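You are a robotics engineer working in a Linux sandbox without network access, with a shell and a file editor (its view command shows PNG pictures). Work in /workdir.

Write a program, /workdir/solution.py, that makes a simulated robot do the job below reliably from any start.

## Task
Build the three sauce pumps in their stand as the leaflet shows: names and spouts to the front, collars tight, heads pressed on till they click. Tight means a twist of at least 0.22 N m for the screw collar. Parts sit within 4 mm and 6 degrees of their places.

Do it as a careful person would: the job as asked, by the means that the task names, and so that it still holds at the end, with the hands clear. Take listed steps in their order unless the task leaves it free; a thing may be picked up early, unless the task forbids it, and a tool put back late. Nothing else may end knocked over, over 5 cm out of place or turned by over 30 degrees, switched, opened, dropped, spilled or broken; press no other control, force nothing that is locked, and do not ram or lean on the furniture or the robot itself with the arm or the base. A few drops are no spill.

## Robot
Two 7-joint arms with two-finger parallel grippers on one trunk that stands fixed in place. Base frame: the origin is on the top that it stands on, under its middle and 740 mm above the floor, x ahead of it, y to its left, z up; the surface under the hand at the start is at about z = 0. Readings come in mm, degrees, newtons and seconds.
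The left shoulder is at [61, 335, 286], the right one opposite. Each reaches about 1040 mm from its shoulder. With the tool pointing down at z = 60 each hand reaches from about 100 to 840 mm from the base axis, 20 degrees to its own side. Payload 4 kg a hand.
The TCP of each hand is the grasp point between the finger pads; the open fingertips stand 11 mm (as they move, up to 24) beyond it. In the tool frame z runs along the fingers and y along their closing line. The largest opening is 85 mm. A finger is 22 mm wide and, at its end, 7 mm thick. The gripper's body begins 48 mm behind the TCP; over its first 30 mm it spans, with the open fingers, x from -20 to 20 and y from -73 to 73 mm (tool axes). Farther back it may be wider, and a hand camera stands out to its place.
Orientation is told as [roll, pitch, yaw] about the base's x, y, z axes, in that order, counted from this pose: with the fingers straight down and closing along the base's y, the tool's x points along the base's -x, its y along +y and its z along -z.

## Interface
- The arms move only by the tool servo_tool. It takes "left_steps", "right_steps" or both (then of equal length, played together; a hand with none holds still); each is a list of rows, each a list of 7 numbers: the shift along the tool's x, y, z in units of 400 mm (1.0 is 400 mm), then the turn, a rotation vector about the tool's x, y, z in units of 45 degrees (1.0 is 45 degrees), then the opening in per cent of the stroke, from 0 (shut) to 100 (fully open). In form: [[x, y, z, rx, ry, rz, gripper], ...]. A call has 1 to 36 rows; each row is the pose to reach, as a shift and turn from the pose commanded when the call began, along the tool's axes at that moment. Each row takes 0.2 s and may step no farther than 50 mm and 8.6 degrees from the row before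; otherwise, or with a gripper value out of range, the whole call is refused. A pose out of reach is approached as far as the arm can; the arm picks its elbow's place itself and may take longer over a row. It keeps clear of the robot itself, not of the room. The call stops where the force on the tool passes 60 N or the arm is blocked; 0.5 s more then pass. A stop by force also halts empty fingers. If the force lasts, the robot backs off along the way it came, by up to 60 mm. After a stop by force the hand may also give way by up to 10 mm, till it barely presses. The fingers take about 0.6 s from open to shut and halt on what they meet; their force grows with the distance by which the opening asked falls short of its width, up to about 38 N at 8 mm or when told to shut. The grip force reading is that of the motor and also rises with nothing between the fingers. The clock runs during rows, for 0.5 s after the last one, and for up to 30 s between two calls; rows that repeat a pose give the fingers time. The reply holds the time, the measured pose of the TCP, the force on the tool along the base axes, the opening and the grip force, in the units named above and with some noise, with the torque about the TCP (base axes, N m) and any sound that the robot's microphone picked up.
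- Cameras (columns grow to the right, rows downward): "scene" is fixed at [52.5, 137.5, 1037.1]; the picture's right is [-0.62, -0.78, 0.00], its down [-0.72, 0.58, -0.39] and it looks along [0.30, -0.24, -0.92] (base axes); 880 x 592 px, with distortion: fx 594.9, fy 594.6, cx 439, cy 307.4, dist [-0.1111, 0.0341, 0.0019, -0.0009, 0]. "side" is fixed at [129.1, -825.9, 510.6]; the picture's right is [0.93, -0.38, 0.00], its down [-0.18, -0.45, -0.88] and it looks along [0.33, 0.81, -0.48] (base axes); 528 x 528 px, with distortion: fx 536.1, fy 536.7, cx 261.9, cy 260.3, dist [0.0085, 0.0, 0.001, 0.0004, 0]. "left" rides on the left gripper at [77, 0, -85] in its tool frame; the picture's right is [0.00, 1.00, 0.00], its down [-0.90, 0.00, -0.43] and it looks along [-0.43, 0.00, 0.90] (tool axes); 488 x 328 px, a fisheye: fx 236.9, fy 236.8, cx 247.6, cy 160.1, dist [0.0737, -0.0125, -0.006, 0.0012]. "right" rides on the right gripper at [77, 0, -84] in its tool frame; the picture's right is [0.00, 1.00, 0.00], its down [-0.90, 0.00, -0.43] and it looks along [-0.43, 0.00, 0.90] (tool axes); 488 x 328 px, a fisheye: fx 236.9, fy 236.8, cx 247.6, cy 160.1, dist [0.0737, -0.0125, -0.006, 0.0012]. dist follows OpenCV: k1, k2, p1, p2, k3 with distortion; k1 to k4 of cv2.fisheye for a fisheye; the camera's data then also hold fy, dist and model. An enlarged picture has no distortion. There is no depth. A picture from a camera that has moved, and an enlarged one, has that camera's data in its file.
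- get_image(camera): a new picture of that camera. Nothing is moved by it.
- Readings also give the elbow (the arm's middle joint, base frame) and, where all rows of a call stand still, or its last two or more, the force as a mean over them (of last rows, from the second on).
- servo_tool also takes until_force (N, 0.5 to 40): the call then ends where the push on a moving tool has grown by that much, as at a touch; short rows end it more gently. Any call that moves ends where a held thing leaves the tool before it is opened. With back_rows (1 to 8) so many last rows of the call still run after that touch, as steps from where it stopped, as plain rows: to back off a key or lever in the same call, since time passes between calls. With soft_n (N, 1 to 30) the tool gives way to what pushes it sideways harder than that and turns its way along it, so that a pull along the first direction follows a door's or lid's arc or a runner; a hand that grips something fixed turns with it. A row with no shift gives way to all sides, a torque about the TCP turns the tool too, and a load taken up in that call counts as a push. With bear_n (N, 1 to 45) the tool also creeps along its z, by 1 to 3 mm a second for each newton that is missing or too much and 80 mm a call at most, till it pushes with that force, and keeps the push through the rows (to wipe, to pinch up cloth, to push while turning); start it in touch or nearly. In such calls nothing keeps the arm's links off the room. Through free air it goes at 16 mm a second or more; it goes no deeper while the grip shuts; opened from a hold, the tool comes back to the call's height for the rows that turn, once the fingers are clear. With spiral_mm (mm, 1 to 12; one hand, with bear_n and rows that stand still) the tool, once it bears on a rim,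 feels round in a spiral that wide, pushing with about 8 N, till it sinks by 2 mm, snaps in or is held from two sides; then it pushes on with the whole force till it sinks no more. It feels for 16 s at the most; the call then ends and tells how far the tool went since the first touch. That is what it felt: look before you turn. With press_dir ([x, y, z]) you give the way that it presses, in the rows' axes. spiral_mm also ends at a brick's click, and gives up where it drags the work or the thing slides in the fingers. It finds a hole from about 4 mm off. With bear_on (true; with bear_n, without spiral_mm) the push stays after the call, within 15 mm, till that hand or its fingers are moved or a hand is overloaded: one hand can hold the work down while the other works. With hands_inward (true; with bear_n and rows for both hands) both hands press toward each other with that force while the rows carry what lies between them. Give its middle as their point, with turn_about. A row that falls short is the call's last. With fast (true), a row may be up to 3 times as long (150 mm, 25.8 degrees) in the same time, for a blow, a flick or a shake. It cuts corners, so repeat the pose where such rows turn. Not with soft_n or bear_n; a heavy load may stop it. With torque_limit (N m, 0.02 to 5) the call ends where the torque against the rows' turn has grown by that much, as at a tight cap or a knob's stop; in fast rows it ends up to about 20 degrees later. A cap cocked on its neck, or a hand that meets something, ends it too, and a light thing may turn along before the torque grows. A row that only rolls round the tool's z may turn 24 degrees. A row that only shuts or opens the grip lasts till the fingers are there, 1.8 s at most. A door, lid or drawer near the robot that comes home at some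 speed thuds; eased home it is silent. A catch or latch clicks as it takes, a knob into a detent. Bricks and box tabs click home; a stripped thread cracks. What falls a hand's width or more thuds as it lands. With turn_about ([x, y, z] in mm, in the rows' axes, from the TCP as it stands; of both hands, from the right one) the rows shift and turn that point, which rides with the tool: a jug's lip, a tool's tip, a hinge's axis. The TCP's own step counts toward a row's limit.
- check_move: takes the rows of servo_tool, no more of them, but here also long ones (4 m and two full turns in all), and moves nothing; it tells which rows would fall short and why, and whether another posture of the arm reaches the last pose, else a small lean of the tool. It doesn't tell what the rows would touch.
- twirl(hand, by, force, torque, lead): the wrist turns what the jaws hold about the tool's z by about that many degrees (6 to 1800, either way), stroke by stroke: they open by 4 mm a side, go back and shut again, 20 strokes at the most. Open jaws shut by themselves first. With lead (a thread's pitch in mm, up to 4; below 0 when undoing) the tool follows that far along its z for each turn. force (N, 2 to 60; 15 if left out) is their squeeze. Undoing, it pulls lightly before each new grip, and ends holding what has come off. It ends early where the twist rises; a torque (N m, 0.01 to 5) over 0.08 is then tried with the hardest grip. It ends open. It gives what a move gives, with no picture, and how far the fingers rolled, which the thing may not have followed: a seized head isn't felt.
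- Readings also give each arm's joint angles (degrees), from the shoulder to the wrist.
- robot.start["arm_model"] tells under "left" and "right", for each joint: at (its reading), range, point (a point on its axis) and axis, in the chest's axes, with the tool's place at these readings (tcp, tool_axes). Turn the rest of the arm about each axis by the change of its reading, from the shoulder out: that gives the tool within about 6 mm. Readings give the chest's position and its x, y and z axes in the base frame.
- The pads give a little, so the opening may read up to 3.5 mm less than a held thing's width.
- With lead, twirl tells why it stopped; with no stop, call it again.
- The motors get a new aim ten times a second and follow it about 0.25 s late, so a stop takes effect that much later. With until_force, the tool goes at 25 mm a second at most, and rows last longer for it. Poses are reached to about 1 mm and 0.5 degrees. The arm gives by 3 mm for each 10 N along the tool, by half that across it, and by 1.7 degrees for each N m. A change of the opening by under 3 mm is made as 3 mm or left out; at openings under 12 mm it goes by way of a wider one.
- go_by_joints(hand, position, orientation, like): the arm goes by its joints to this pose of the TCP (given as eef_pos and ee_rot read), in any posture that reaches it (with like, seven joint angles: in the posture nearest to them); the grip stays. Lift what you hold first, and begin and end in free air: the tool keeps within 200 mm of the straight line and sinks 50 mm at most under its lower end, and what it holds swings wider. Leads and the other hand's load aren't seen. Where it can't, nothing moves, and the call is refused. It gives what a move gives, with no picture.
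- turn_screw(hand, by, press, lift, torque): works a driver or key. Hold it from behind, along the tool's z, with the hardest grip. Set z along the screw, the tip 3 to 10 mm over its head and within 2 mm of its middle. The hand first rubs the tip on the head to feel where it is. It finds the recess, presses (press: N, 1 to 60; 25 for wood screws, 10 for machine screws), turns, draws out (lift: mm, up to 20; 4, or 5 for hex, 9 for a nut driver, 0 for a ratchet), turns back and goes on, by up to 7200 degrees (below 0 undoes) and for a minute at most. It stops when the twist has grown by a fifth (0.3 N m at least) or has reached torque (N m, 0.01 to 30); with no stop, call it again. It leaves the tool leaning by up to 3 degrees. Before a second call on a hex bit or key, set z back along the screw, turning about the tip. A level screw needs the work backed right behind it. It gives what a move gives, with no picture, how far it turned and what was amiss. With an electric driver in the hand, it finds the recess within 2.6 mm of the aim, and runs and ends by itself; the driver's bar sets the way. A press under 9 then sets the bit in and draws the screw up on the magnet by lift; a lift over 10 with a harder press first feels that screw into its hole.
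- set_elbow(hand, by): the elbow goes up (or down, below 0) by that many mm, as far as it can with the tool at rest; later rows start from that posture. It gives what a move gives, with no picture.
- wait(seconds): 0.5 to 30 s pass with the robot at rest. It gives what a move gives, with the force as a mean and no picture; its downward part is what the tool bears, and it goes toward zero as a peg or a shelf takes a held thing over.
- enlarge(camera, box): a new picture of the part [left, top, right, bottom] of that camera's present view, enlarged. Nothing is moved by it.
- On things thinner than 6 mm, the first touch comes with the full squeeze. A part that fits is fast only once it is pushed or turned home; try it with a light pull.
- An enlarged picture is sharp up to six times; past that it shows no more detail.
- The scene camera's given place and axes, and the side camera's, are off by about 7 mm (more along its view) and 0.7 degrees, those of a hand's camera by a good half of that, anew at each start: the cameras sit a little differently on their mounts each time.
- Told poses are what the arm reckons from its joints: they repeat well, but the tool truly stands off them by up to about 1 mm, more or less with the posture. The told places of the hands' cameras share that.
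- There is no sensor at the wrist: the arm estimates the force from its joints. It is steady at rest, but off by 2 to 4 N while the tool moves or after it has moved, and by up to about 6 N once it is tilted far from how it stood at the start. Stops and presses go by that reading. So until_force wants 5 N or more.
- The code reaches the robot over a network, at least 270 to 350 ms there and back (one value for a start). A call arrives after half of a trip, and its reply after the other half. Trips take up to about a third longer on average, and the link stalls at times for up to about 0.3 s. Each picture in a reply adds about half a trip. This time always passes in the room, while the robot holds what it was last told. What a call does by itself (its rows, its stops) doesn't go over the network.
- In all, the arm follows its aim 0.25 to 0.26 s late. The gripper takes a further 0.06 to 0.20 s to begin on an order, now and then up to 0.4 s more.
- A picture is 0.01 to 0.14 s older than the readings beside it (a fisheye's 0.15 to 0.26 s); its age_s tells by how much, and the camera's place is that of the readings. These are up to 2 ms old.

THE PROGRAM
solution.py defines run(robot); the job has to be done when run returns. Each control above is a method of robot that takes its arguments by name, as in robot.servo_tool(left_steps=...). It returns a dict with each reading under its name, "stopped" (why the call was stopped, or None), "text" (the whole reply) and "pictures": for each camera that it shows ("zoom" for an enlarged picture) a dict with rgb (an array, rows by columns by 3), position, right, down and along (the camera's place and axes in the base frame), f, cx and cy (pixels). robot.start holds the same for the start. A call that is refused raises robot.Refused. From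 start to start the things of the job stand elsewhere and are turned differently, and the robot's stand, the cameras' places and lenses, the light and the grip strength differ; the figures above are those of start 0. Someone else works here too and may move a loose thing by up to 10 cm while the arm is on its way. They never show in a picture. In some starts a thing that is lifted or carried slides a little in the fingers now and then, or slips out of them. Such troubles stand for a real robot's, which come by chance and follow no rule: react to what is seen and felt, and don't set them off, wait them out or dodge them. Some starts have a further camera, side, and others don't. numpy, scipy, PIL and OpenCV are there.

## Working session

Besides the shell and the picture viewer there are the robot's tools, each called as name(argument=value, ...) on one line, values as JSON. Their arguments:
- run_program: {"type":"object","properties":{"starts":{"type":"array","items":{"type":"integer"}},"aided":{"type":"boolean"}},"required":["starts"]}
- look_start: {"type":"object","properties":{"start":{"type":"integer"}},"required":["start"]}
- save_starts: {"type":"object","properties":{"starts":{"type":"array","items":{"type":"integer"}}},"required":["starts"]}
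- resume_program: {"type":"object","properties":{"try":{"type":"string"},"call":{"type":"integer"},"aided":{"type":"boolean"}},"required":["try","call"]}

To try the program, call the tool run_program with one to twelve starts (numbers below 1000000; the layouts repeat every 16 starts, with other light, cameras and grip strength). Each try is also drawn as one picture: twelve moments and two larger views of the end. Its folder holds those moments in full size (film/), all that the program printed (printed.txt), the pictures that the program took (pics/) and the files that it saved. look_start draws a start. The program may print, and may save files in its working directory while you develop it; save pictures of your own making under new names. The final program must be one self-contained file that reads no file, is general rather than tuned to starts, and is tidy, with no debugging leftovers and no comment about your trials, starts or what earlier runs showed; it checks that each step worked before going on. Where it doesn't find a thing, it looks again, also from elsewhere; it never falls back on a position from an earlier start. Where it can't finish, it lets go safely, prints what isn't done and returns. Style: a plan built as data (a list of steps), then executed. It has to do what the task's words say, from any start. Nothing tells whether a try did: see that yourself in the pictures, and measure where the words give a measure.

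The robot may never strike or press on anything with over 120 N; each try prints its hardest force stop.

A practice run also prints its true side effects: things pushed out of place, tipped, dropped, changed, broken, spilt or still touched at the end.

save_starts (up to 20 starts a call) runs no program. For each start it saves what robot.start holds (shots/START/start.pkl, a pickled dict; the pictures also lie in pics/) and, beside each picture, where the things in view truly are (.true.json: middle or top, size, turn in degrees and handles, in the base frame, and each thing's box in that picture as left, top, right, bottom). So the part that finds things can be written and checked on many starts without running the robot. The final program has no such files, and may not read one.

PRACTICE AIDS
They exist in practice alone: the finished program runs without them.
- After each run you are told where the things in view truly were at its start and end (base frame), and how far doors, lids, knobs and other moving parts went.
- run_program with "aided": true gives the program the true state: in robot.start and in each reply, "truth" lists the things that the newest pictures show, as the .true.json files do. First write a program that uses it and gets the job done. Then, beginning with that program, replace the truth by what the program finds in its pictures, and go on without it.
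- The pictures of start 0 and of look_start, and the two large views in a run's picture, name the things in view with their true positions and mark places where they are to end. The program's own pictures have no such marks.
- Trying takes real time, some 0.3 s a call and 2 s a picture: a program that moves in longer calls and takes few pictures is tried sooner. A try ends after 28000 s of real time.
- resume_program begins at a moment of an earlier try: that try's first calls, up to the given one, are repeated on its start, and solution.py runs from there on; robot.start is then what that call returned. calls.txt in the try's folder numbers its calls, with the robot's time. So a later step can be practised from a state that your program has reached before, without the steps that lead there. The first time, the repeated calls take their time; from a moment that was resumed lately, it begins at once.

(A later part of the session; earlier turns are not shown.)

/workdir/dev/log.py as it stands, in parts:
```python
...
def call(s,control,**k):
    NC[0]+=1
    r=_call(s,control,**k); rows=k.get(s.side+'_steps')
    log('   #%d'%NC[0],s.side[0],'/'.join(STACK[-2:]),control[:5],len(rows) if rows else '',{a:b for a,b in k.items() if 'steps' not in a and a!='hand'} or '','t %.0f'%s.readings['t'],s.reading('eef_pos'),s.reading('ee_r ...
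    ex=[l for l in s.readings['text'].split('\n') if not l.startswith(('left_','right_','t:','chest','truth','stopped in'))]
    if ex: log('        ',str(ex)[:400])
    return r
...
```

```bash
cd /workdir && grep -v picture runs/013_start7/log.txt | sed -n '/^mount/,$p' | cut -c1-230 | head -120
```

```text
mount left [-4.32, -1.7, -3.96, -0.11, 0.31, -0.12]
mount right [-0.97, -2.21, -0.31, 0.02, 0.15, -0.22]
kit stand [ 376.  -459.1    0. ] yaw -178.5 lean 0.0 sc 0.67 | true-est [-0.   0.1  0. ] dyaw -1 tilt 0 z [0.0, 26.0]
kit leaflet [ 487.5 -396.3    0. ] yaw -178.8 lean 0.0 sc 0.23
kit pan [ 231.8 -481.8    0. ] yaw 3.9 lean 0.0 sc 0.54 | true-est [-0.8  0.8  0. ] dyaw 179 tilt 0 z [0.0, 18.0]
kit chili [ 333.4 -274.9    0. ] yaw 10.9 lean 0.0 sc 0.54 | true-est [-0.4  0.9  0. ] dyaw -180 tilt 0 z [0.0, 78.0]
kit steak [ 466.  -113.1    0. ] yaw 70.2 lean 0.0 sc 0.53 | true-est [-0.   0.1  0. ] dyaw -90 tilt 0 z [0.0, 78.0]
kit mustard [ 427.4 -251.1    0. ] yaw 35.0 lean 0.0 sc 0.52 | true-est [-0.4  1.1  0. ] dyaw -179 tilt 0 z [0.0, 78.0]
kit barrel rack [ 368.7 -800.6    0. ] yaw 90.1 lean 0.0 sc 0.73
kit plunger rack [ 357.1 -735.5    0. ] yaw 88.6 lean 0.0 sc 0.43
kit collar [ 225.5 -243.4    0. ] yaw -7.7 lean 0.0 sc 0.77 | true-est [0.5 0.4 0.6] dyaw -178 tilt 0 z [0.0, 17.0]
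kit collar [ 140.5 -228.4    0. ] yaw 3.4 lean 0.0 sc 0.76 | true-est [0.5 0.4 0.6] dyaw -159 tilt 0 z [0.0, 17.0]
kit collar [ 331.8 -139.8    0. ] yaw 3.8 lean 0.0 sc 0.77 | true-est [0.2 0.8 0.6] dyaw 164 tilt 0 z [0.0, 17.0]
kit barrel [ 198.2 -773.8    0. ] yaw 0.5 lean 0.0 sc 0.63 | true-est [-0.2  0.8  0. ] dyaw -35 tilt 0 z [0.0, 90.0]
kit barrel [ 520.6 -807.8    0. ] yaw 0.1 lean 0.0 sc 0.61 | true-est [-1.6  0.8  0. ] dyaw -117 tilt 0 z [0.0, 90.0]
kit barrel [ 136.6 -446.4    0. ] yaw 0.5 lean 0.0 sc 0.58 | true-est [0.4 0.4 0. ] dyaw -88 tilt 0 z [0.0, 90.0]
kit head [ 351.8 -632.9    0. ] yaw -162.6 lean 0.0 sc 0.59 | true-est [-0.9  1.1  0.5] dyaw -0 tilt 0 z [0.0, 21.0]
kit head [ 244.5 -668.2    0. ] yaw 163.4 lean 0.0 sc 0.58 | true-est [-0.5  1.3  0.5] dyaw -0 tilt 0 z [0.0, 21.0]
kit head [ 458.6 -656.6    0. ] yaw 163.2 lean 0.0 sc 0.56 | true-est [-107.7   10.7    0.5] dyaw 34 tilt 0 z [0.0, 21.0]
kit plunger [ 421.5 -737.6    5. ] yaw 88.3 lean 0.0 sc 0.36 | true-est [-0.5  0.6  0.1] dyaw 90 tilt 0 z [5.0, 55.0]
kit plunger [ 355.3 -735.7    5. ] yaw 88.5 lean 0.0 sc 0.45 | true-est [-0.3  0.7  0.1] dyaw 90 tilt 0 z [5.0, 55.0]
kit plunger [ 289.6 -733.9    5. ] yaw 89.8 lean 0.0 sc 0.47 | true-est [-0.6  0.9  0.1] dyaw 88 tilt 0 z [5.0, 55.0]
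==== STEP steak crock real 183
   #71 l find_name/park servo 32  t 183 [206.5 638.9 322.5] [  0.1  -0.1 154.8] F [ 2.3 -1.9 -0.8] w 85.3 q [ 56 -46  68 100  43  99  36] 
         ["left joints allow a turn about the tool's z of: [150.0, -260.0]"]
   #72 l find_name/park set_e  {'by': 300} t 186 [205.6 638.2 322.6] [  0.2  -0.2 154.9] F [ 1.  -2.7  0.2] w 85.3 q [ 46 -14  99 100  14  78  75] 
         ['left hand out of reach, approached as far as the arm can: row 1']
   #73 r find_name servo 32  t 193 [ 282.  -382.4  166.4] [  0.2  -0.1 178.7] F [-0.4 -0.8 -2.9] w 85.3 q [-26   2 -13 135   1  43  11] 
         ["right joints allow a turn about the tool's z of: [180.0, -160.0]"]
   #74 r find_name servo 25  t 199 [ 393.3 -103.   166. ] [  0.    0.1 -26.1] F [-0.9 -1.3 -0.7] w 85.3 q [  0  32 -50 106  29  56  92] 
         ["right joints allow a turn about the tool's z of: [360.0, -120.0]"]
   #75 r find_name servo 3  t 200 [399.4 -88.3 109. ] [  0.    0.1 -19.9] F [-0.1 -0.1 -1.7] w 85.3 q [  4  38 -46 107  36  50  91] 
         ["right joints allow a turn about the tool's z of: [360.0, -110.0]"]
   #76 r find_name set_e  {'by': 300} t 202 [399.6 -88.8 109. ] [  0.    0.1 -19.9] F [-0.4 -1.8 -2.1] w 85.3 q [ 17  32 -26 108  20  44 106] 
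         ['right hand out of reach, approached as far as the arm can: row 1']
  refit find_name 1 True steak [ 467.  -113.4    0. ] yaw 70.1 lean 0.0 sc 0.57 | true-est [-1.   0.4  0. ] dyaw -90 tilt 0 z [0.0, 78.0]
   #78 r find_name servo 15  t 207 [452.8 -44.4 109.9] [ -0.1   0.1 -79.8] F [ 0.7  0.  -0.5] w 85.3 q [ 27  37 -13  94  10  50  55] 
         ["right joints allow a turn about the tool's z of: [290.0, -160.0]"]
  refit find_name 1 True steak [ 465.3 -114.     0. ] yaw 71.8 lean 0.0 sc 0.54 | true-est [0.7 1.  0. ] dyaw -92 tilt 0 z [0.0, 78.0]
   #80 r find_name servo 21  t 214 [ 494.4 -121.8  120.6] [  0.4   0.3 160.3] F [ 0.1 -1.2 -1.7] w 85.3 q [ 33  35  12  95  -8  51 -38] 
         ["right joints allow a turn about the tool's z of: [180.0, -270.0]"]
  refit find_name 1 True steak [ 465.5 -112.4    0. ] yaw 70.2 lean 0.0 sc 0.58 | true-est [ 0.5 -0.6  0. ] dyaw -90 tilt 0 z [0.0, 78.0]
   #82 r find_name servo 13  t 218 [ 441.9 -179.   109.9] [ 0.2 -0.5 70.2] F [-1.1 -0.7 -2.4] w 85.3 q [  46   32   36  111  -26   46 -106] 
         ["right joints allow a turn about the tool's z of: [110.0, -360.0]"]
   #83 r find_name set_e  {'by': 300} t 220 [ 442.2 -178.9  109.6] [ 0.2 -0.4 70.4] F [-0.2 -0.4 -3. ] w 85.3 q [  43   31   31  111  -23   45 -108] 
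         ['right hand out of reach, approached as far as the arm can: row 1']
  refit find_name 1 True steak [ 466.4 -111.9    0. ] yaw 70.5 lean 0.0 sc 0.64 | true-est [-0.4 -1.1  0. ] dyaw -90 tilt 0 z [0.0, 78.0]
  strokes [ 5.8  5.2  6.5 22.6]
  named steak [ 466.4 -111.9    0. ] yaw -19.5 lean 0.0 sc 0.64 | true-est [-0.4 -1.1  0. ] dyaw -0 tilt 0 z [0.0, 78.0]
  transfer ('right', 'lean 0 turn 90')
   #85 r pick/peek servo 6  t 223 [486.4 -55.5 245.8] [-0.3  0.1 70.2] F [ 0.7 -0.2 -2.8] w 74.1 q [  53   32   34   79  -18   74 -128] 
         ["right joints allow a turn about the tool's z of: [80.0, -360.0]"]
  refit pick 1 True steak [ 466.1 -112.7    0. ] yaw -19.7 lean 0.0 sc 0.70 | true-est [-0.1 -0.3  0. ] dyaw -0 tilt 0 z [0.0, 78.0]
   #87 r pick servo 5  t 226 [ 466.  -112.7  105.2] [ 0.2 -0.1 70.3] F [-1.3 -0.2 -2.4] w 74.1 q [  48   36   30  101  -24   49 -116] 
         ["right joints allow a turn about the tool's z of: [90.0, -360.0]"]
  refit pick 2 True steak [ 466.2 -112.7    0. ] yaw -19.7 lean 0.0 sc 0.63 | true-est [-0.2 -0.3  0. ] dyaw -0 tilt 0 z [0.0, 78.0]
   #89 r pick/align servo 5 {'until_force': 8} t 230 [ 466.  -112.8   84.6] [ 0.2 -0.1 70.3] F [ 0.3 -0.2 -0.9] w 74.1 q [  47   38   29  102  -25   46 -115] 
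         ["right joints allow a turn about the tool's z of: [90.0, -360.0]"]
   #90 r pick/align servo 1 {'until_force': 8} t 231 [ 466.1 -112.4   81.7] [-0.3  0.1 70.3] F [-1.5 -0.7 -1. ] w 74.1 q [  48   39   29  102  -25   46 -115] 
         ["right joints allow a turn about the tool's z of: [90.0, -360.0]"]
   #91 r pick/lower servo 8 {'until_force': 7} t 233 [ 466.4 -112.8   59.8] [ 0.2  0.  70.3] F [ 1.   0.7 -0.9] w 74.1 q [  46   41   28  103  -27   43 -114] 
         ["right joints allow a turn about the tool's z of: [90.0, -360.0]"]
  -> -0.11502622129181361
   #92 r pick servo 1  t 235 [ 466.4 -112.8   60.1] [ 0.2  0.  70.3] F [ 0.8  0.9 -0.4] w 56.0 q [  46   41   28  103  -27   43 -114] 
         ["right joints allow a turn about the tool's z of: [90.0, -360.0]"]
  inhand pick [-0.  -0.   0.5 -0.  -0.  -0. ] 0.47 steak [ 466.2 -112.7    0. ] yaw -19.7 lean 0.2 sc 0.63 | true-est [-0.3 -0.3 -0. ] dyaw -0 tilt 0 z [0.0, 78.0]
   #94 r set_in/peek servo 21  t 242 [ 417.3 -357.6  107.2] [   0.2   -0.1 -133.3] F [-1.3 -1.3 -2.7] w 56.8 q [ -8  24  -4 119   3  36  48] 
         ["right joints allow a turn about the tool's z of: [300.0, -190.0]"]
   #95 r set_in/peek servo 6  t 244 [ 402.6 -430.8  107.6] [ -0.1  -0.2 -88.6] F [ 0.  -0.2 -2.2] w 56.8 q [-29  25 -17 119  12  37  96] 
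         ["right joints allow a turn about the tool's z of: [350.0, -140.0]"]
  inhand mend_grasp [-0.  -2.2 -8.1 -2.2  0.   0. ] 0.33 steak [ 402.5 -431.1   47.5] yaw -178.6 lean 0.2 sc 0.63 | true-est [ -0.6  -7.1 -14.5] dyaw -2 tilt 0 z [33.0, 111.0]
  refit set_in 1 True stand [ 376.1 -459.     0. ] yaw -178.4 lean 0.0 sc 0.70 | true-est [-0.1  0.   0. ] dyaw -1 tilt 0 z [0.0, 26.0]
   #98 r set_in servo 3  t 247 [ 399.3 -369.5  109. ] [  0.2  -2.3 -88.4] F [-1.3 -0.6 -3.2] w 56.8 q [-17  23 -16 122  15  36  82] 
         ["right joints allow a turn about the tool's z of: [350.0, -150.0]"]
   #99 r set_in/align servo 1 {'until_force': 8} t 248 [ 400.  -369.8  105.8] [ -0.1  -1.8 -88.4] F [ 0.5 -0.6 -2.7] w 56.8 q [-18  24 -16 122  14  36  83] 
         ["right joints allow a turn about the tool's z of: [340.0, -150.0]"]
   #100 r set_in/align servo 1 {'until_force': 8} t 249 [ 400.  -370.1  102.6] [  0.   -2.5 -88.4] F [-1.6 -1.4 -1.7] w 56.8 q [-16  24 -15 122  15  35  81] 
         ["right joints allow a turn about the tool's z of: [340.0, -150.0]"]
   #101 r set_in/lower servo 10 {'until_force': 7} t 251 [ 400.4 -369.5   99.1] [ -0.2  -2.6 -88.4] F [-1.5  0.5  0.6] w 56.8 q [-16  25 -15 123  16  34  81] stopped in row 4 (right hand): the force on the tool changed by as much 
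         ["right joints allow a turn about the tool's z of: [340.0, -150.0]"]
  -> 22.371813685302314
   #102 r set_in servo 2 {'bear_n': 10, 'spiral_mm': 4, 'press_dir': [0.03812274074299008, -1.0345391961349795e-06, 0.9992730641006852]} t 268 [ 396.3 -368.    97.3] [  0.5  -3.  -87.7] F [ 2.  -2.1  3. ] w 56.4 q [-16  24 -15 124
         ["right joints allow a turn about the tool's z of: [340.0, -150.0]", 'the right tool went since the first touch: [-4.1, 1.2, -1.6]']
!! steak crock: it stops 21 mm over its seat
   #103 r set_in/peek servo 4  t 270 [ 399.2 -428.2  112.9] [ -0.7  -1.6 -88.6] F [ 0.  -1.3 -4.6] w 56.4 q [-28  24 -17 119  14  38  93] 
         ["right joints allow a turn about the tool's z of: [350.0, -140.0]"]
  inhand mend_grasp [ 0.   2.3  0.6  2.3  0.  -0. ] 0.29 steak [ 398.4 -428.    44.2] yaw -178.6 lean 0.9 sc 0.63 | true-est [ -0.9 -10.6  -5.2] dyaw -0 tilt 8 z [36.0, 121.0]
  refit set_in 1 True stand [ 375.1 -458.7    0. ] yaw -178.1 lean 0.0 sc 0.70 | true-est [-0.1 -0.3  0. ] dyaw 0 tilt 0 z [0.0, 26.0]
   #106 r set_in servo 3  t 273 [ 397.7 -369.8  109. ] [  0.2   0.2 -87.7] F [ 0.8 -0.5 -2.7] w 56.4 q [-22  24 -19 122  12  36  87] 
         ["right joints allow a turn about the tool's z of: [350.0, -150.0]"]
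   #107 r set_in/align servo 1 {'until_force': 8} t 274 [ 399.1 -370.1  105.5] [  0.1   0.3 -88.3] F [-0.1  0.1 -1.6] w 56.4 q [-22  24 -19 122  12  35  86] 
         ["right joints allow a turn about the tool's z of: [350.0, -150.0]"]
   #108 r set_in/align servo 1 {'until_force': 8} t 275 [ 398.2 -371.   102.8] [ -0.2   0.  -88.2] F [ 0.   0.3 -2.9] w 56.4 q [-21  25 -18 122  13  35  85] 
         ["right joints allow a turn about the tool's z of: [350.0, -150.0]"]
   #109 r set_in/align servo 1 {'until_force': 8} t 276 [ 398.4 -369.2  100.3] [ -0.2   0.  -88.2] F [ 0.3 -0.7 -3.5] w 56.4 q [-21  25 -18 122  13  35  85] 
         ["right joints allow a turn about the tool's z of: [350.0, -150.0]"]
   #110 r set_in/align servo 1 {'until_force': 8} t 277 [ 398.7 -369.7   99.5] [  0.    0.5 -88.2] F [-2.1 -0.6 -1.4] w 56.4 q [-21  25 -18 122  13  34  86] 
         ["right joints allow a turn about the tool's z of: [350.0, -150.0]"]
   #111 r set_in/lower servo 9 {'until_force': 7} t 279 [ 398.2 -369.4   98.8] [  0.    0.1 -88.2] F [-1.8  0.1 -3.5] w 56.4 q [-21  25 -18 123  13  34  85] stopped in row 3 (right hand): the force on the tool changed by as much a
         ["right joints allow a turn about the tool's z of: [350.0, -150.0]"]
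  -> 22.14998633662489
   #112 r set_in servo 2 {'bear_n': 10, 'spiral_mm': 4, 'press_dir': [-0.0021729701712500642, -5.946346433613176e-06, 0.9999976390798507]} t 296 [ 398.6 -362.7   96. ] [  0.   -0.3 -88.7] F [-1.4  0.1  3.3] w 56.0 q [-19  25 -18 1
         ["right joints allow a turn about the tool's z of: [340.0, -150.0]", 'the right tool went since the first touch: [0.0, 6.9, -2.3]']
!! steak crock: it stops 19 mm over its seat
   #113 r set_in/peek servo 4  t 298 [ 400.3 -430.   111. ] [  0.1   0.7 -87.9] F [-0.9 -0.1 -3.2] w 56.0 q [-32  25 -20 119  12  38  96] 
         ["right joints allow a turn about the tool's z of: [350.0, -140.0]"]
  inhand mend_grasp [-0.   2.5  0.8  2.5  0.   0. ] 0.30 steak [ 400.4 -429.3   42.4] yaw -177.9 lean 0.6 sc 0.63 | true-est [-0.3 -9.3 -4.4] dyaw -0 tilt 8 z [34.0, 120.0]
  refit set_in 1 True stand [ 375.2 -458.4    0. ] yaw -178.4 lean 0.0 sc 0.70 | true-est [-0.2 -0.6  0. ] dyaw 0 tilt 0 z [0.0, 26.0]
   #116 r set_in servo 3  t 301 [ 398.3 -369.9  108.8] [  0.    2.5 -88.3] F [-0.3 -1.4 -2.4] w 56.0 q [-26  24 -22 122  10  36  89] 
         ["right joints allow a turn about the tool's z of: [350.0, -150.0]"]
   #117 r set_in/align servo 1 {'until_force': 8} t 302 [ 399.7 -370.4  104.9] [  0.    2.5 -88.2] F [ 0.1 -1.2 -4.1] w 56.0 q [-26  25 -21 122  11  36  89] 
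         ["right joints allow a turn about the tool's z of: [350.0, -150.0]"]
   #118 r set_in/align servo 1 {'until_force': 8} t 303 [ 398.7 -370.   102.9] [  0.3   2.9 -88.8] F [-0.4 -1.7 -3.5] w 56.0 q [-26  25 -21 122  10  35  89] 
         ["right joints allow a turn about the tool's z of: [350.0, -150.0]"]
   #119 r set_in/lower servo 10 {'until_force': 7} t 305 [ 398.6 -369.8   98.1] [  0.3   2.8 -88.7] F [ 0.4 -2.1 -0.1] w 56.0 q [-25  26 -21 122  11  34  88] stopped in row 4 (right hand): the force on the tool changed by as much 
         ["right joints allow a turn about the tool's z of: [350.0, -150.0]"]
  -> 21.655136594045274
   #120 r set_in servo 2 {'bear_n': 10, 'spiral_mm': 4, 'press_dir': [-0.046358785025844264, -5.130083405476613e-06, 0.9989248535423519]} t 322 [ 397.9 -365.5   96.1] [ -1.3   3.1 -88.5] F [-11.4   5.9   8.8] w 56.0 q [-25  27 -21
         ["right joints allow a turn about the tool's z of: [340.0, -150.0]", 'the right tool went since the first touch: [-0.9, 3.9, -2.0]']
!! steak crock: it stops 20 mm over its seat
```

View /workdir/runs/013_start7/film.png

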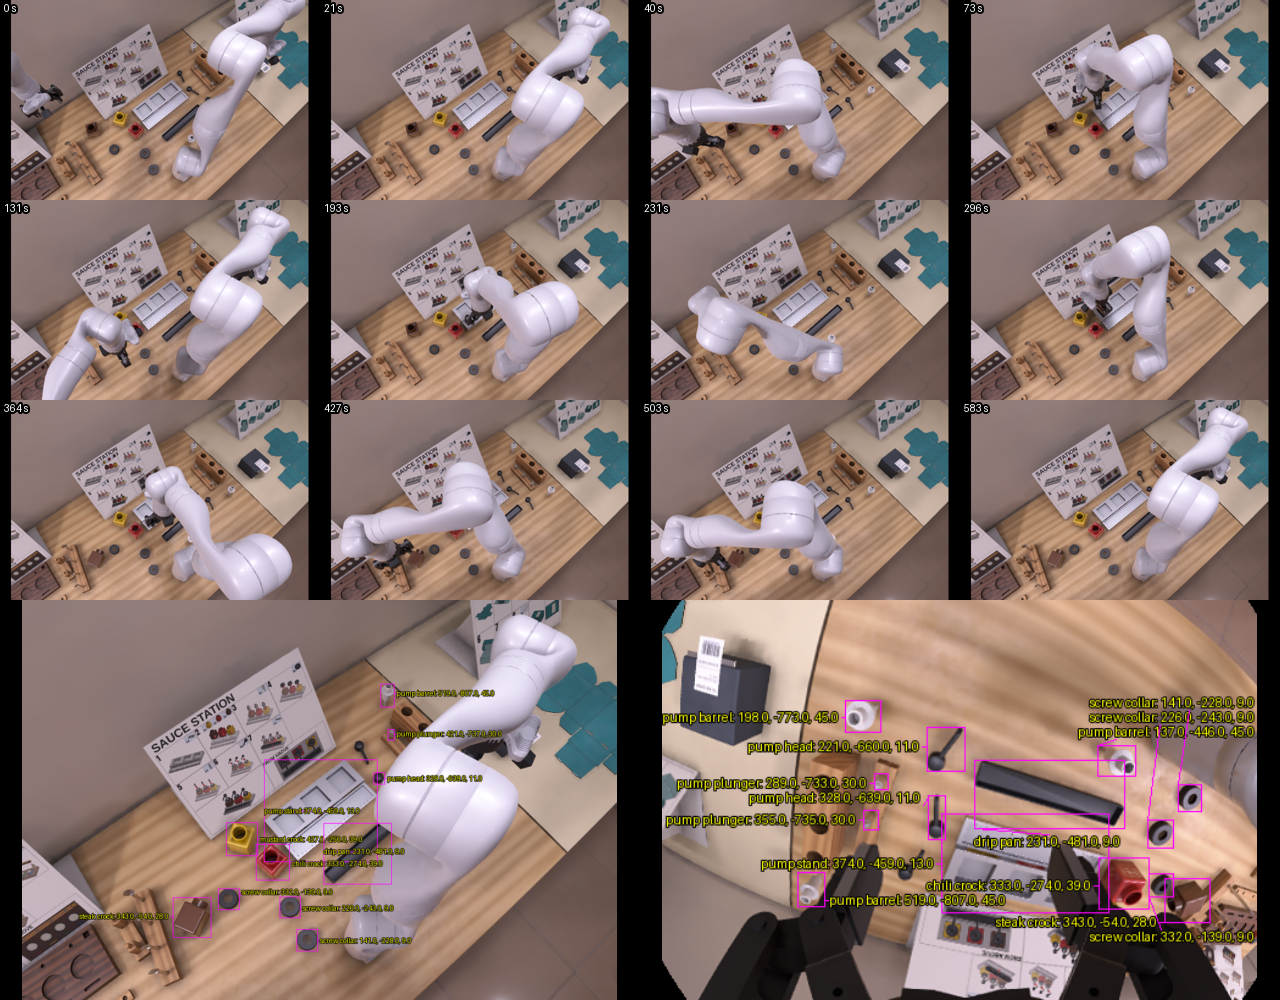

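```bash
cd /workdir && sed -i "s/'chest','truth','stopped in'))/'chest','truth','stopped in')) and 'joints allow' not in l and 'as the arm can: row 1' not in l/" dev/log.py; f(){ grep -v -e picture -e 'joints allow' -e 'arm can: row 1' $1; }; f runs/013_start7/log.txt | sed -n '/does not go in/,$p' | cut -c1-200 | head -24; echo; f runs/013_start2/log.txt | sed -n '/^mount/,$p' | grep -v '^   #' | grep -v 'refit find_name' | cut -c1-170 | head -150
```

```text
!! steak crock: it does not go in
   #121 r put_down servo 28  t 329 [335.6 -36.7  98. ] [ -1.5   3.7 118.7] F [ -4.7 -23.9  32. ] w 56.4 q [  50   29    0  112    6   38 -116] 
!! steak crock: the right arm stopped on its way: out of reach
   #122 r put_down servo 2  t 331 [323.9 -17.2  77.3] [  0.2   2.5 120.4] F [ 0.5 -4.4 -0.2] w 56.4 q [  50   33   -2  111    5   38 -115] 
!! steak crock: the right arm stopped on its way: out of reach
   #123 r put_down servo 3  t 332 [324.1 -23.4  89.8] [  0.3   2.5 120.1] F [ 0.1 -0.7 -4.5] w 56.4 q [  50   31   -2  111    5   39 -114] 
  inhand mend_grasp [ 0.   1.9 -8.6  1.7  0.   0. ] 0.23 steak [324.  -23.9  21.4] yaw 30.1 lean 0.3 sc 0.63 | true-est [-5.2  8.9 11.6] dyaw -0 tilt 33 z [24.0, 120.0]
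   #125 r put_down/lower servo 7 {'until_force': 7} t 336 [325.1 -25.2  71.5] [  0.    4.6 120.1] F [-1.  -1.9 -1.7] w 56.4 q [  52   33    1  112    7   37 -117] stopped in row 7 (right hand): the fo
  -> -6.044446654414358
   #126 r put_down servo 1  t 337 [324.8 -23.7  71.3] [  0.    4.6 120.1] F [-1.2 -0.7 -3.3] w 65.2 q [  53   34    1  111    6   37 -117] 
   #127 r put_down servo 2  t 338 [324.7 -23.6 117. ] [ -0.1   4.6 120.1] F [-0.4 -0.1 -2.1] w 65.2 q [  52   28    0  109    6   45 -116] 
  transfer ('right', 'lean 0 turn 90')
   #128 r pick/peek servo 2  t 340 [295.4  25.4 173.1] [ -0.2   0.3 120. ] F [ 0.9 -2.3 -2.2] w 74.3 q [  55   24   -2  102    2   54 -118] 
  refit pick 1 False steak [325.7 -26.2  -6. ] yaw 30.1 lean 0.2 sc 0.63 | true-est [ 17.3 -27.9  -5. ] dyaw 180 tilt 90 z [0.0, 56.0]
  refit pick 1 False steak [325.7 -26.2  -6. ] yaw 30.1 lean 0.2 sc 0.63 | true-est [ 17.3 -27.9  -5. ] dyaw 180 tilt 90 z [0.0, 56.0]
!! steak crock: it is not where it was
   #130 r seek/overview servo 5  t 343 [326.8 -26.7 229.9] [ 0.3 -0.1 99.1] F [ 0.1 -0.6 -1.3] w 74.3 q [  51   18    4  100   -2   62 -128] 
   #133 r seek/overview servo 10  t 347 [325.6 -26.3 229.8] [  0.1  -0.1 178.8] F [ 0.3 -0.2 -1.5] w 74.3 q [ 40  18 -11 100   4  62 -54] 
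   #136 r seek/overview servo 18  t 353 [325.8 -26.5 230.1] [  0.4   0.1 -41.1] F [-0.5 -0.8 -0.2] w 74.3 q [ 17  23 -44 100  17  64  73] 
   #137 r seek/overview set_e  {'by': 300} t 354 [325.6 -25.9 230.2] [  0.4   0.1 -41.3] F [-0.5 -1.1 -0.4] w 74.3 q [ 24  20 -33 100  12  63  78] 
   #140 r scan/park servo 27  t 364 [ 245.1 -362.7  231.5] [ -0.1   0.1 163. ] F [ 0.4 -0.4 -1.1] w 74.3 q [-13 -12  -2 132  -1  60  -6] 
   #141 r scan/park servo 27  t 370 [ 176.1 -649.6  322.8] [-0.2  0.4 20. ] F [ 1.  -1.5 -3.3] w 74.3 q [-46   4  26 100  -2  76 -88] 
   #142 l seek/scan servo 24  t 377 [356.7 -21.8 320.2] [ 0.  -0.1 40.3] F [ 1.  -1.1 -1.1] w 85.3 q [59 21 13 78 -5 81 94] 
   #145 l seek/scan servo 6  t 380 [492.5 172.4 319.6] [ 0.   0.2 69.6] F [-0.2 -0.9  0.2] w 85.3 q [36 22 25 79 -9 82 99] 

mount left [0.88, -3.42, 4.73, -0.11, -0.02, -0.35]
mount right [-2.59, 3.2, -6.52, 0.6, 0.31, -0.33]
kit stand [453.9 -31.9   0. ] yaw -178.1 lean 0.0 sc 0.75 | true-est [ 0.1 -0.1  0. ] dyaw 0 tilt 0 z [0.0, 26.0]
kit leaflet [535.7 -20.9   0. ] yaw 179.9 lean 0.0 sc 0.34
kit pan [151.1  41.    0. ] yaw 3.5 lean 0.0 sc 0.66 | true-est [-0.1 -0.   0. ] dyaw 1 tilt 0 z [0.0, 18.0]
kit chili [313.1  78.3   0. ] yaw 27.3 lean 0.0 sc 0.64 | true-est [-0.1  0.7  0. ] dyaw 180 tilt 0 z [0.0, 78.0]
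kit mustard [426.9 177.6   0. ] yaw 60.0 lean 0.0 sc 0.61 | true-est [ 0.1 -0.6  0. ] dyaw -1 tilt 0 z [0.0, 78.0]
kit steak [382.7 344.5   0. ] yaw 69.7 lean 0.0 sc 0.60 | true-est [-0.7  0.5  0. ] dyaw -90 tilt 0 z [0.0, 78.0]
kit barrel rack [ 418.2 -350.     0. ] yaw 90.0 lean 0.0 sc 0.85
kit plunger rack [ 431.6 -267.4    0. ] yaw 97.4 lean 0.0 sc 0.67
kit collar [240.7 248.4   0. ] yaw 2.4 lean 0.0 sc 0.79 | true-est [-0.7  0.6  0.6] dyaw -176 tilt 0 z [0.0, 17.0]
kit collar [323.3 208.5   0. ] yaw 1.4 lean 0.0 sc 0.78 | true-est [-0.3  0.5  0.6] dyaw -58 tilt 0 z [0.0, 17.0]
kit collar [462.2 267.    0. ] yaw -0.7 lean 0.0 sc 0.74 | true-est [-1.2 -0.   0.6] dyaw 7 tilt 0 z [0.0, 17.0]
kit barrel [ 606.9 -299.1    0. ] yaw 0.9 lean 0.0 sc 0.69 | true-est [0.1 0.1 0. ] dyaw 77 tilt 0 z [0.0, 90.0]
kit barrel [ 604.6 -370.8    0. ] yaw 0.1 lean 0.0 sc 0.68 | true-est [-0.6  0.8  0. ] dyaw -129 tilt 0 z [0.0, 90.0]
kit barrel [ 229.7 -153.     0. ] yaw 1.7 lean 0.0 sc 0.64 | true-est [-0.7 -0.   0. ] dyaw 75 tilt 0 z [0.0, 90.0]
kit head [ 411.7 -206.4    0. ] yaw 173.2 lean 0.0 sc 0.61 | true-est [0.1 0.6 0.5] dyaw -0 tilt 0 z [0.0, 21.0]
kit head [ 334.7 -143.3    0. ] yaw 164.1 lean 0.0 sc 0.60 | true-est [-0.6  0.7  0.5] dyaw -0 tilt 0 z [0.0, 21.0]
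kit head [ 523.7 -205.4    0. ] yaw -179.9 lean 0.0 sc 0.56 | true-est [-111.7    2.4    0.5] dyaw -7 tilt 0 z [0.0, 21.0]
kit plunger [ 498.3 -258.7    5. ] yaw 95.9 lean 0.0 sc 0.52 | true-est [-0.3  0.7  0.1] dyaw 91 tilt 0 z [5.0, 55.0]
kit plunger [ 433.1 -267.5    5. ] yaw 96.5 lean 0.0 sc 0.47 | true-est [-0.1  0.5  0.1] dyaw 90 tilt 0 z [5.0, 55.0]
kit plunger [ 367.5 -275.6    5. ] yaw 97.2 lean 0.0 sc 0.48 | true-est [-0.5  0.6  0.1] dyaw 90 tilt 0 z [5.0, 55.0]
==== STEP steak crock real 198
!! steak crock: it is not where it was
  seek steak [325.3 364.8   0. ] yaw 67.6 lean 0.0 sc 0.71 | true-est [0.7 0.2 0. ] dyaw -90 tilt 0 z [0.0, 78.0]
  strokes [ 3.5  2.8  4.2 33.1]
  named steak [325.2 365.5   0. ] yaw -21.6 lean 0.0 sc 0.73 | true-est [ 0.8 -0.5  0. ] dyaw -0 tilt 0 z [0.0, 78.0]
  transfer ('left', 'lean 12 turn 180')
  refit pick 1 True steak [325.7 364.6   0. ] yaw -22.4 lean 0.0 sc 0.77 | true-est [0.3 0.4 0. ] dyaw 0 tilt 0 z [0.0, 78.0]
  refit pick 2 True steak [325.7 364.6   0. ] yaw -22.4 lean 0.0 sc 0.73 | true-est [0.3 0.4 0. ] dyaw 0 tilt 0 z [0.0, 78.0]
  -> -0.26686371590276536
  inhand pick [ 0. -0. -0.  0. -0.  0.] 0.62 steak [326.  364.9  -0. ] yaw -22.4 lean 0.2 sc 0.73 | true-est [0.1 0.1 0. ] dyaw 0 tilt 0 z [0.0, 78.0]
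  inhand mend_grasp [-0.1  0.   0.2 -0.   0.2 -0. ] 0.63 steak [536.1  58.7  90.7] yaw -177.9 lean 0.2 sc 0.73 | true-est [-0.2  0.2  0.3] dyaw -0 tilt 0 z [91.0, 169.0]
  refit set_in 1 True stand [453.1 -32.    0. ] yaw -178.0 lean 0.0 sc 0.68 | true-est [ 0.9 -0.   0. ] dyaw 0 tilt 0 z [0.0, 26.0]
  -> 0.3999999999999915
  refit check 2 True steak [475.7  56.8   8.4] yaw -178.2 lean 0.1 sc 0.64 | true-est [ 1.3  0.2 -0.4] dyaw 0 tilt 0 z [8.0, 86.0]
  misfit [0.6 0.4 0.2]
==== STEP chili crock real 284
  strokes [ 4.   3.9 54.3  6.2]
  named chili [312.2  78.8   0. ] yaw -152.5 lean 0.0 sc 0.69 | true-est [0.8 0.2 0. ] dyaw -0 tilt 0 z [0.0, 78.0]
  transfer ('right', 'lean 0 turn 90')
  refit pick 1 True chili [313.  79.   0.] yaw -153.2 lean 0.0 sc 0.73 | true-est [ 0. -0.  0.] dyaw 0 tilt 0 z [0.0, 78.0]
  refit pick 2 True chili [313.4  78.4   0. ] yaw -153.1 lean 0.0 sc 0.66 | true-est [-0.4  0.6  0. ] dyaw 0 tilt 0 z [0.0, 78.0]
  -> -0.41502622129181077
  inhand pick [ 0.   0.6  1.2  0.8 -0.  -0. ] 0.58 chili [312.9  78.    0. ] yaw -153.1 lean 0.2 sc 0.66 | true-est [ 0.1 -0.1 -0. ] dyaw 0 tilt 0 z [0.0, 78.0]
  inhand mend_grasp [ 0.   0.   0.4  0.  -0.   0. ] 0.62 chili [481.6 -91.9  45.8] yaw -178.2 lean 0.0 sc 0.66 | true-est [-0.6  0.9  0.2] dyaw 0 tilt 0 z [46.0, 124.0]
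  refit set_in 1 True stand [453.8 -31.6   0. ] yaw -177.9 lean 0.0 sc 0.78 | true-est [ 0.2 -0.4  0. ] dyaw -0 tilt 0 z [0.0, 26.0]
  -> 0.0
  refit check 2 True chili [480.4 -31.1   8. ] yaw -177.7 lean 0.2 sc 0.67 | true-est [-0.3 -0.  -0. ] dyaw -0 tilt 0 z [8.0, 86.0]
  misfit [0.5 0.  0.3]
==== STEP mustard crock real 341
  strokes [36.1  3.1  4.3  4.4]
  named mustard [426.7 177.4   0. ] yaw 59.9 lean 0.0 sc 0.74 | true-est [ 0.3 -0.4  0. ] dyaw -1 tilt 0 z [0.0, 78.0]
  transfer ('left', 'lean 0 turn 0')
  refit pick 1 True mustard [426.4 176.3   0. ] yaw 59.4 lean 0.0 sc 0.73 | true-est [0.6 0.7 0. ] dyaw -0 tilt 0 z [0.0, 78.0]
  refit pick 2 True mustard [426.4 176.5   0. ] yaw 59.5 lean 0.0 sc 0.66 | true-est [0.6 0.5 0. ] dyaw -0 tilt 0 z [0.0, 78.0]
  -> -0.7150262212918079
  inhand pick [ 0.5  0.   0.3 -0.  -0.6  0. ] 0.69 mustard [426.  176.7   0. ] yaw 59.6 lean 0.2 sc 0.66 | true-est [-0.1  0.3 -0. ] dyaw -1 tilt 0 z [0.0, 78.0]
  inhand mend_grasp [ 0.7  0.   0.9  0.  -0.9  0. ] 0.55 mustard [ 422.9 -120.9   46.7] yaw -177.9 lean 0.4 sc 0.66 | true-est [-0.9 -0.4  0.3] dyaw -0 tilt 0 z [47.0, 12
  refit set_in 1 True stand [454.1 -31.5   0. ] yaw -178.1 lean 0.0 sc 0.66 | true-est [-0.1 -0.5  0. ] dyaw 0 tilt 0 z [0.0, 26.0]
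  -> 0.10000000000000853
  refit check 2 True mustard [ 483.  -119.     8.1] yaw -177.8 lean 0.2 sc 0.69 | true-est [ 0.1  0.9 -0.1] dyaw -0 tilt 0 z [8.0, 86.0]
  misfit [0.6 0.1 0.3]
==== STEP steak barrel real 397
  transfer ('left', 'lean 0 turn -150')
  refit pick 1 True barrel [ 229.3 -153.3    0. ] yaw -2.5 lean 0.0 sc 0.76 | true-est [-0.3  0.3  0. ] dyaw 80 tilt 0 z [0.0, 90.0]
  refit pick 2 True barrel [ 229.5 -153.3    0. ] yaw -5.1 lean 0.0 sc 0.71 | true-est [-0.5  0.3  0. ] dyaw 82 tilt 0 z [0.0, 90.0]
  -> -0.5464035489585086
  inhand pick [-0.4 -0.3 -0.  -0.2  0.3  0. ] 0.59 barrel [ 230.  -153.6    0. ] yaw -5.4 lean 0.4 sc 0.71 | true-est [ 0.3  0.4 -0. ] dyaw 82 tilt 1 z [0.0, 90.0]
  inhand mend_grasp [-0.5 -0.3 -1.4 -0.2  0.3  0. ] 0.52 barrel [422.7  85.2 106.9] yaw -57.7 lean 0.2 sc 0.71 | true-est [ 0.2 -0.2  0.1] dyaw 82 tilt 1 z [106.0, 197.0]
  refit set_in 1 True steak [476.9  56.6   8.4] yaw -178.1 lean 0.1 sc 0.76 | true-est [ 0.1  0.3 -0.4] dyaw 0 tilt 0 z [8.0, 86.0]
  -> -1.293467666984398
  refit check 2 True barrel [478.7  54.5  18.3] yaw -55.6 lean 1.3 sc 0.73 | true-est [-1.1  1.6 -0.3] dyaw 79 tilt 0 z [18.0, 108.0]
  misfit [2.9 0.3 1.3]
==== STEP chili barrel real 434
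  transfer ('right', 'lean 0 turn -60')
  refit pick 1 True barrel [ 606.7 -299.     0. ] yaw 2.0 lean 0.0 sc 0.69 | true-est [ 0.3 -0.   0. ] dyaw 76 tilt 0 z [0.0, 90.0]
  refit pick 2 True barrel [ 606.8 -298.8    0. ] yaw 2.7 lean 0.0 sc 0.66 | true-est [ 0.2 -0.2  0. ] dyaw 75 tilt 0 z [0.0, 90.0]
  -> -0.3464035489585058
  inhand pick [ 0.1 -0.2 -0.2 -0.1 -0.1  0. ] 0.59 barrel [ 607.  -298.7    0. ] yaw 2.4 lean 0.0 sc 0.66 | true-est [-0.   0.7  0. ] dyaw 76 tilt 0 z [0.0, 90.0]
  inhand mend_grasp [-0.  0. -0.  0.  0. -0.] 0.55 barrel [428.5 -64.1 105.5] yaw -87.8 lean 0.3 sc 0.66 | true-est [-0.4  0.9  0.5] dyaw 76 tilt 0 z [106.0, 196.0]
  refit set_in 1 True chili [481.1 -30.8   8. ] yaw -177.7 lean 0.2 sc 0.75 | true-est [-1.  -0.3 -0. ] dyaw -0 tilt 0 z [8.0, 86.0]
  -> 0.09999999999999432
  refit check 2 True barrel [480.6 -30.4  18.1] yaw -89.8 lean 0.0 sc 0.66 | true-est [-0.6  0.4 -0.1] dyaw 77 tilt 0 z [18.0, 108.0]
  misfit [0.3 0.1 0. ]
==== STEP mustard barrel real 484
  transfer ('right', 'lean 0 turn -60')
  refit pick 1 True barrel [ 604.7 -370.1    0. ] yaw 5.9 lean 0.0 sc 0.77 | true-est [-0.7  0.1  0. ] dyaw -135 tilt 0 z [0.0, 90.0]
  refit pick 2 True barrel [ 604.6 -370.4    0. ] yaw 9.8 lean 0.0 sc 0.67 | true-est [-0.6  0.4  0. ] dyaw -139 tilt 0 z [0.0, 90.0]
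!! mustard barrel: it lies otherwise than it seemed
  transfer ('right', 'lean 0 turn -75')
  refit pick 1 True barrel [ 604.7 -370.3    0. ] yaw 8.6 lean 0.0 sc 0.76 | true-est [-0.7  0.3  0. ] dyaw -138 tilt 0 z [0.0, 90.0]
  refit pick 2 True barrel [ 604.6 -370.5    0. ] yaw 5.7 lean 0.0 sc 0.67 | true-est [-0.6  0.5  0. ] dyaw -135 tilt 0 z [0.0, 90.0]
  -> 0.4535964510414914
  inhand pick [ 0.1 -0.4  0.1 -0.3 -0.1 -0. ] 0.64 barrel [ 604.6 -370.3    0. ] yaw 5.7 lean 0.1 sc 0.67 | true-est [ 0.3  0.3 -0. ] dyaw -135 tilt 0 z [0.0, 90.0]
  inhand mend_grasp [-0.   0.1  0.3  0.1  0.  -0. ] 0.59 barrel [ 431.7 -149.8  105.2] yaw -73.3 lean 0.3 sc 0.67 | true-est [0.2 0.6 0.8] dyaw -135 tilt 0 z [106.0, 196.
  refit set_in 1 True mustard [ 483.4 -118.9    8.1] yaw -177.9 lean 0.2 sc 0.76 | true-est [-0.3  0.7 -0.1] dyaw -0 tilt 0 z [8.0, 86.0]
  -> -0.10000000000000853
  refit check 2 True barrel [ 483.2 -118.5   17.9] yaw -74.8 lean 0.0 sc 0.65 | true-est [-0.2  0.5  0.1] dyaw -133 tilt 0 z [18.0, 108.0]
  misfit [ 0.1 -0.1  0. ]
==== STEP steak collar real 528
  transfer ('right', 'lean 0 turn 120')
  refit pick 1 True collar [323.  208.9   0. ] yaw 1.2 lean 0.0 sc 0.85 | true-est [0.  0.1 0.6] dyaw -58 tilt 0 z [0.0, 17.0]
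  refit pick 2 True collar [322.9 208.6   0. ] yaw 2.5 lean 0.0 sc 0.80 | true-est [0.1 0.4 0.6] dyaw -59 tilt 0 z [0.0, 17.0]
  -> -0.6099807727488553
  inhand pick [ 0.1 -0.1 -0.8  0.5  0.3  0. ] 0.68 collar [323.2 208.9   0. ] yaw 2.3 lean 0.3 sc 0.80 | true-est [-0.3  0.1  0.6] dyaw -59 tilt 0 z [0.0, 17.0]
  inhand mend_grasp [ 0.3 -0.6 -1.2 -3.  -1.7  0. ] 0.68 collar [436.5  12.3 114.2] yaw 106.9 lean 0.1 sc 0.80 | true-est [ 0.5  0.7 -0.6] dyaw -59 tilt 0 z [114.0, 131.0
  refit set_in 1 True barrel [478.9  55.3  18.3] yaw -58.1 lean 1.3 sc 0.70 | true-est [-1.3  0.8 -0.3] dyaw 81 tilt 0 z [18.0, 108.0]
  -> 4.89789394089496
         ['fingers rolled: 512.0', 'strokes: 5', 'stopped: the twist at the wrist rose to the torque asked for']
  refit check 2 True collar [476.9  56.6  75.5] yaw 178.1 lean 0.0 sc 0.69 | true-est [0.1 0.4 0.1] dyaw 42 tilt 0 z [75.0, 92.0]
  misfit [0.9 0.  0. ]
==== STEP chili collar real 631
  transfer ('right', 'lean 12 turn 105')
  refit pick 1 True collar [461.8 266.5   0. ] yaw -1.8 lean 0.0 sc 0.73 | true-est [-0.8  0.5  0.6] dyaw 8 tilt 0 z [0.0, 17.0]
  refit pick 2 True collar [461.7 266.4   0. ] yaw -3.0 lean 0.0 sc 0.72 | true-est [-0.7  0.6  0.6] dyaw 9 tilt 0 z [0.0, 17.0]
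  -> 0.1752205562366811
  inhand pick [ 0.2 -0.7  1.1 -3.4 -0.9  0. ] 0.66 collar [461.9 266.6   0. ] yaw -3.0 lean 0.2 sc 0.72 | true-est [-0.8  0.5  0.6] dyaw 9 tilt 0 z [0.0, 17.0]
  inhand mend_grasp [ 0.1 -0.4 -0.  -1.7 -0.5 -0. ] 0.52 collar [431.2 -62.2 127.2] yaw 106.8 lean 0.2 sc 0.72 | true-est [-0.2  1.1  0.4] dyaw 9 tilt 0 z [127.0, 145.0]
  refit set_in 1 True barrel [480.9 -30.2  18.1] yaw -85.5 lean 0.0 sc 0.66 | true-est [-0.9  0.2 -0.1] dyaw 72 tilt 0 z [18.0, 108.0]
  -> 3.5104893111505078
         ['fingers rolled: 522.0', 'strokes: 5', 'stopped: the twist at the wrist rose to the torque asked for']
  refit check 2 True collar [479.4 -31.6  75.5] yaw -177.8 lean 0.0 sc 0.71 | true-est [-0.4  0.6  0.1] dyaw 103 tilt 0 z [75.0, 92.0]
  misfit [2. 0. 0.]
==== STEP mustard collar real 738
  transfer ('right', 'lean 0 turn 135')
  refit pick 1 True collar [240.9 248.2   0. ] yaw 2.3 lean 0.0 sc 0.92 | true-est [-0.9  0.8  0.6] dyaw -176 tilt 0 z [0.0, 17.0]
  refit pick 2 True collar [240.7 248.2   0. ] yaw 2.1 lean 0.0 sc 0.83 | true-est [-0.7  0.8  0.6] dyaw -176 tilt 0 z [0.0, 17.0]
  -> -0.6099807727488553
  inhand pick [-0.1  0.1  0.1 -0.3 -0.3  0. ] 0.65 collar [241.3 248.7  -0. ] yaw 2.0 lean 0.2 sc 0.83 | true-est [-0.2  0.3  0.6] dyaw -176 tilt 0 z [0.0, 17.0]
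  inhand mend_grasp [ 0.5 -0.5  0.4 -2.9 -2.9  0. ] 0.65 collar [ 432.1 -151.1  113.6] yaw 76.8 lean 0.4 sc 0.83 | true-est [-0.1  0.1 -0. ] dyaw -177 tilt 0 z [113.0, 13
  refit set_in 1 True barrel [ 483.2 -118.6   17.9] yaw -72.8 lean 0.0 sc 0.68 | true-est [-0.2  0.6  0.1] dyaw -135 tilt 0 z [18.0, 108.0]
  -> 5.570106554234769
         ['fingers rolled: 532.0', 'strokes: 5', 'stopped: the twist at the wrist rose to the torque asked for']
  refit check 2 True collar [ 482.8 -119.1   75.5] yaw -178.7 lean 0.0 sc 0.75 | true-est [0.2 0.1 0.1] dyaw -110 tilt 0 z [75.0, 92.0]
  misfit [0.5 0.  0. ]
==== STEP steak plunger real 841
  transfer ('right', 'lean 0 turn 0')
  refit pick 1 True plunger [ 497.6 -258.5    5. ] yaw 100.0 lean 0.0 sc 0.82 | true-est [0.4 0.5 0.1] dyaw 87 tilt 0 z [5.0, 55.0]
  refit pick 2 True plunger [ 497.8 -258.3    5. ] yaw 106.8 lean 0.0 sc 0.71 | true-est [0.2 0.3 0.1] dyaw 80 tilt 0 z [5.0, 55.0]
!! steak plunger: it lies otherwise than it seemed
  transfer ('right', 'lean 0 turn 45')
  refit pick 1 True plunger [ 498.  -258.6    5. ] yaw 108.0 lean 0.0 sc 0.80 | true-est [-0.   0.6  0.1] dyaw 79 tilt 0 z [5.0, 55.0]
  refit pick 2 True plunger [ 497.9 -258.6    5. ] yaw 110.6 lean 0.0 sc 0.70 | true-est [0.1 0.6 0.1] dyaw 76 tilt 0 z [5.0, 55.0]
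  -> -0.5978260458602023
  inhand pick [ 3.6  3.6  2.3  6.1 -6.1 -0. ] 0.43 plunger [ 497.6 -258.4    5. ] yaw 110.7 lean 0.4 sc 0.70 | true-est [0.2 0.5 0.1] dyaw 77 tilt 1 z [5.0, 55.0]
  inhand mend_grasp [-0.1 -0.1 -0.4 -0.5  0.5 -0. ] 0.38 plunger [435.3  14.3 127.5] yaw -178.1 lean 0.2 sc 0.70 | true-est [0.8 0.6 0.6] dyaw 77 tilt 0 z [128.0, 178.0]
  refit set_in 1 True barrel [478.1  55.5  18.3] yaw -58.4 lean 1.3 sc 0.62 | true-est [-0.5  0.6 -0.3] dyaw 84 tilt 0 z [18.0, 108.0]
  -> 16.882087937927054
  -> (np.float64(-2.5179120620729236), False)
```

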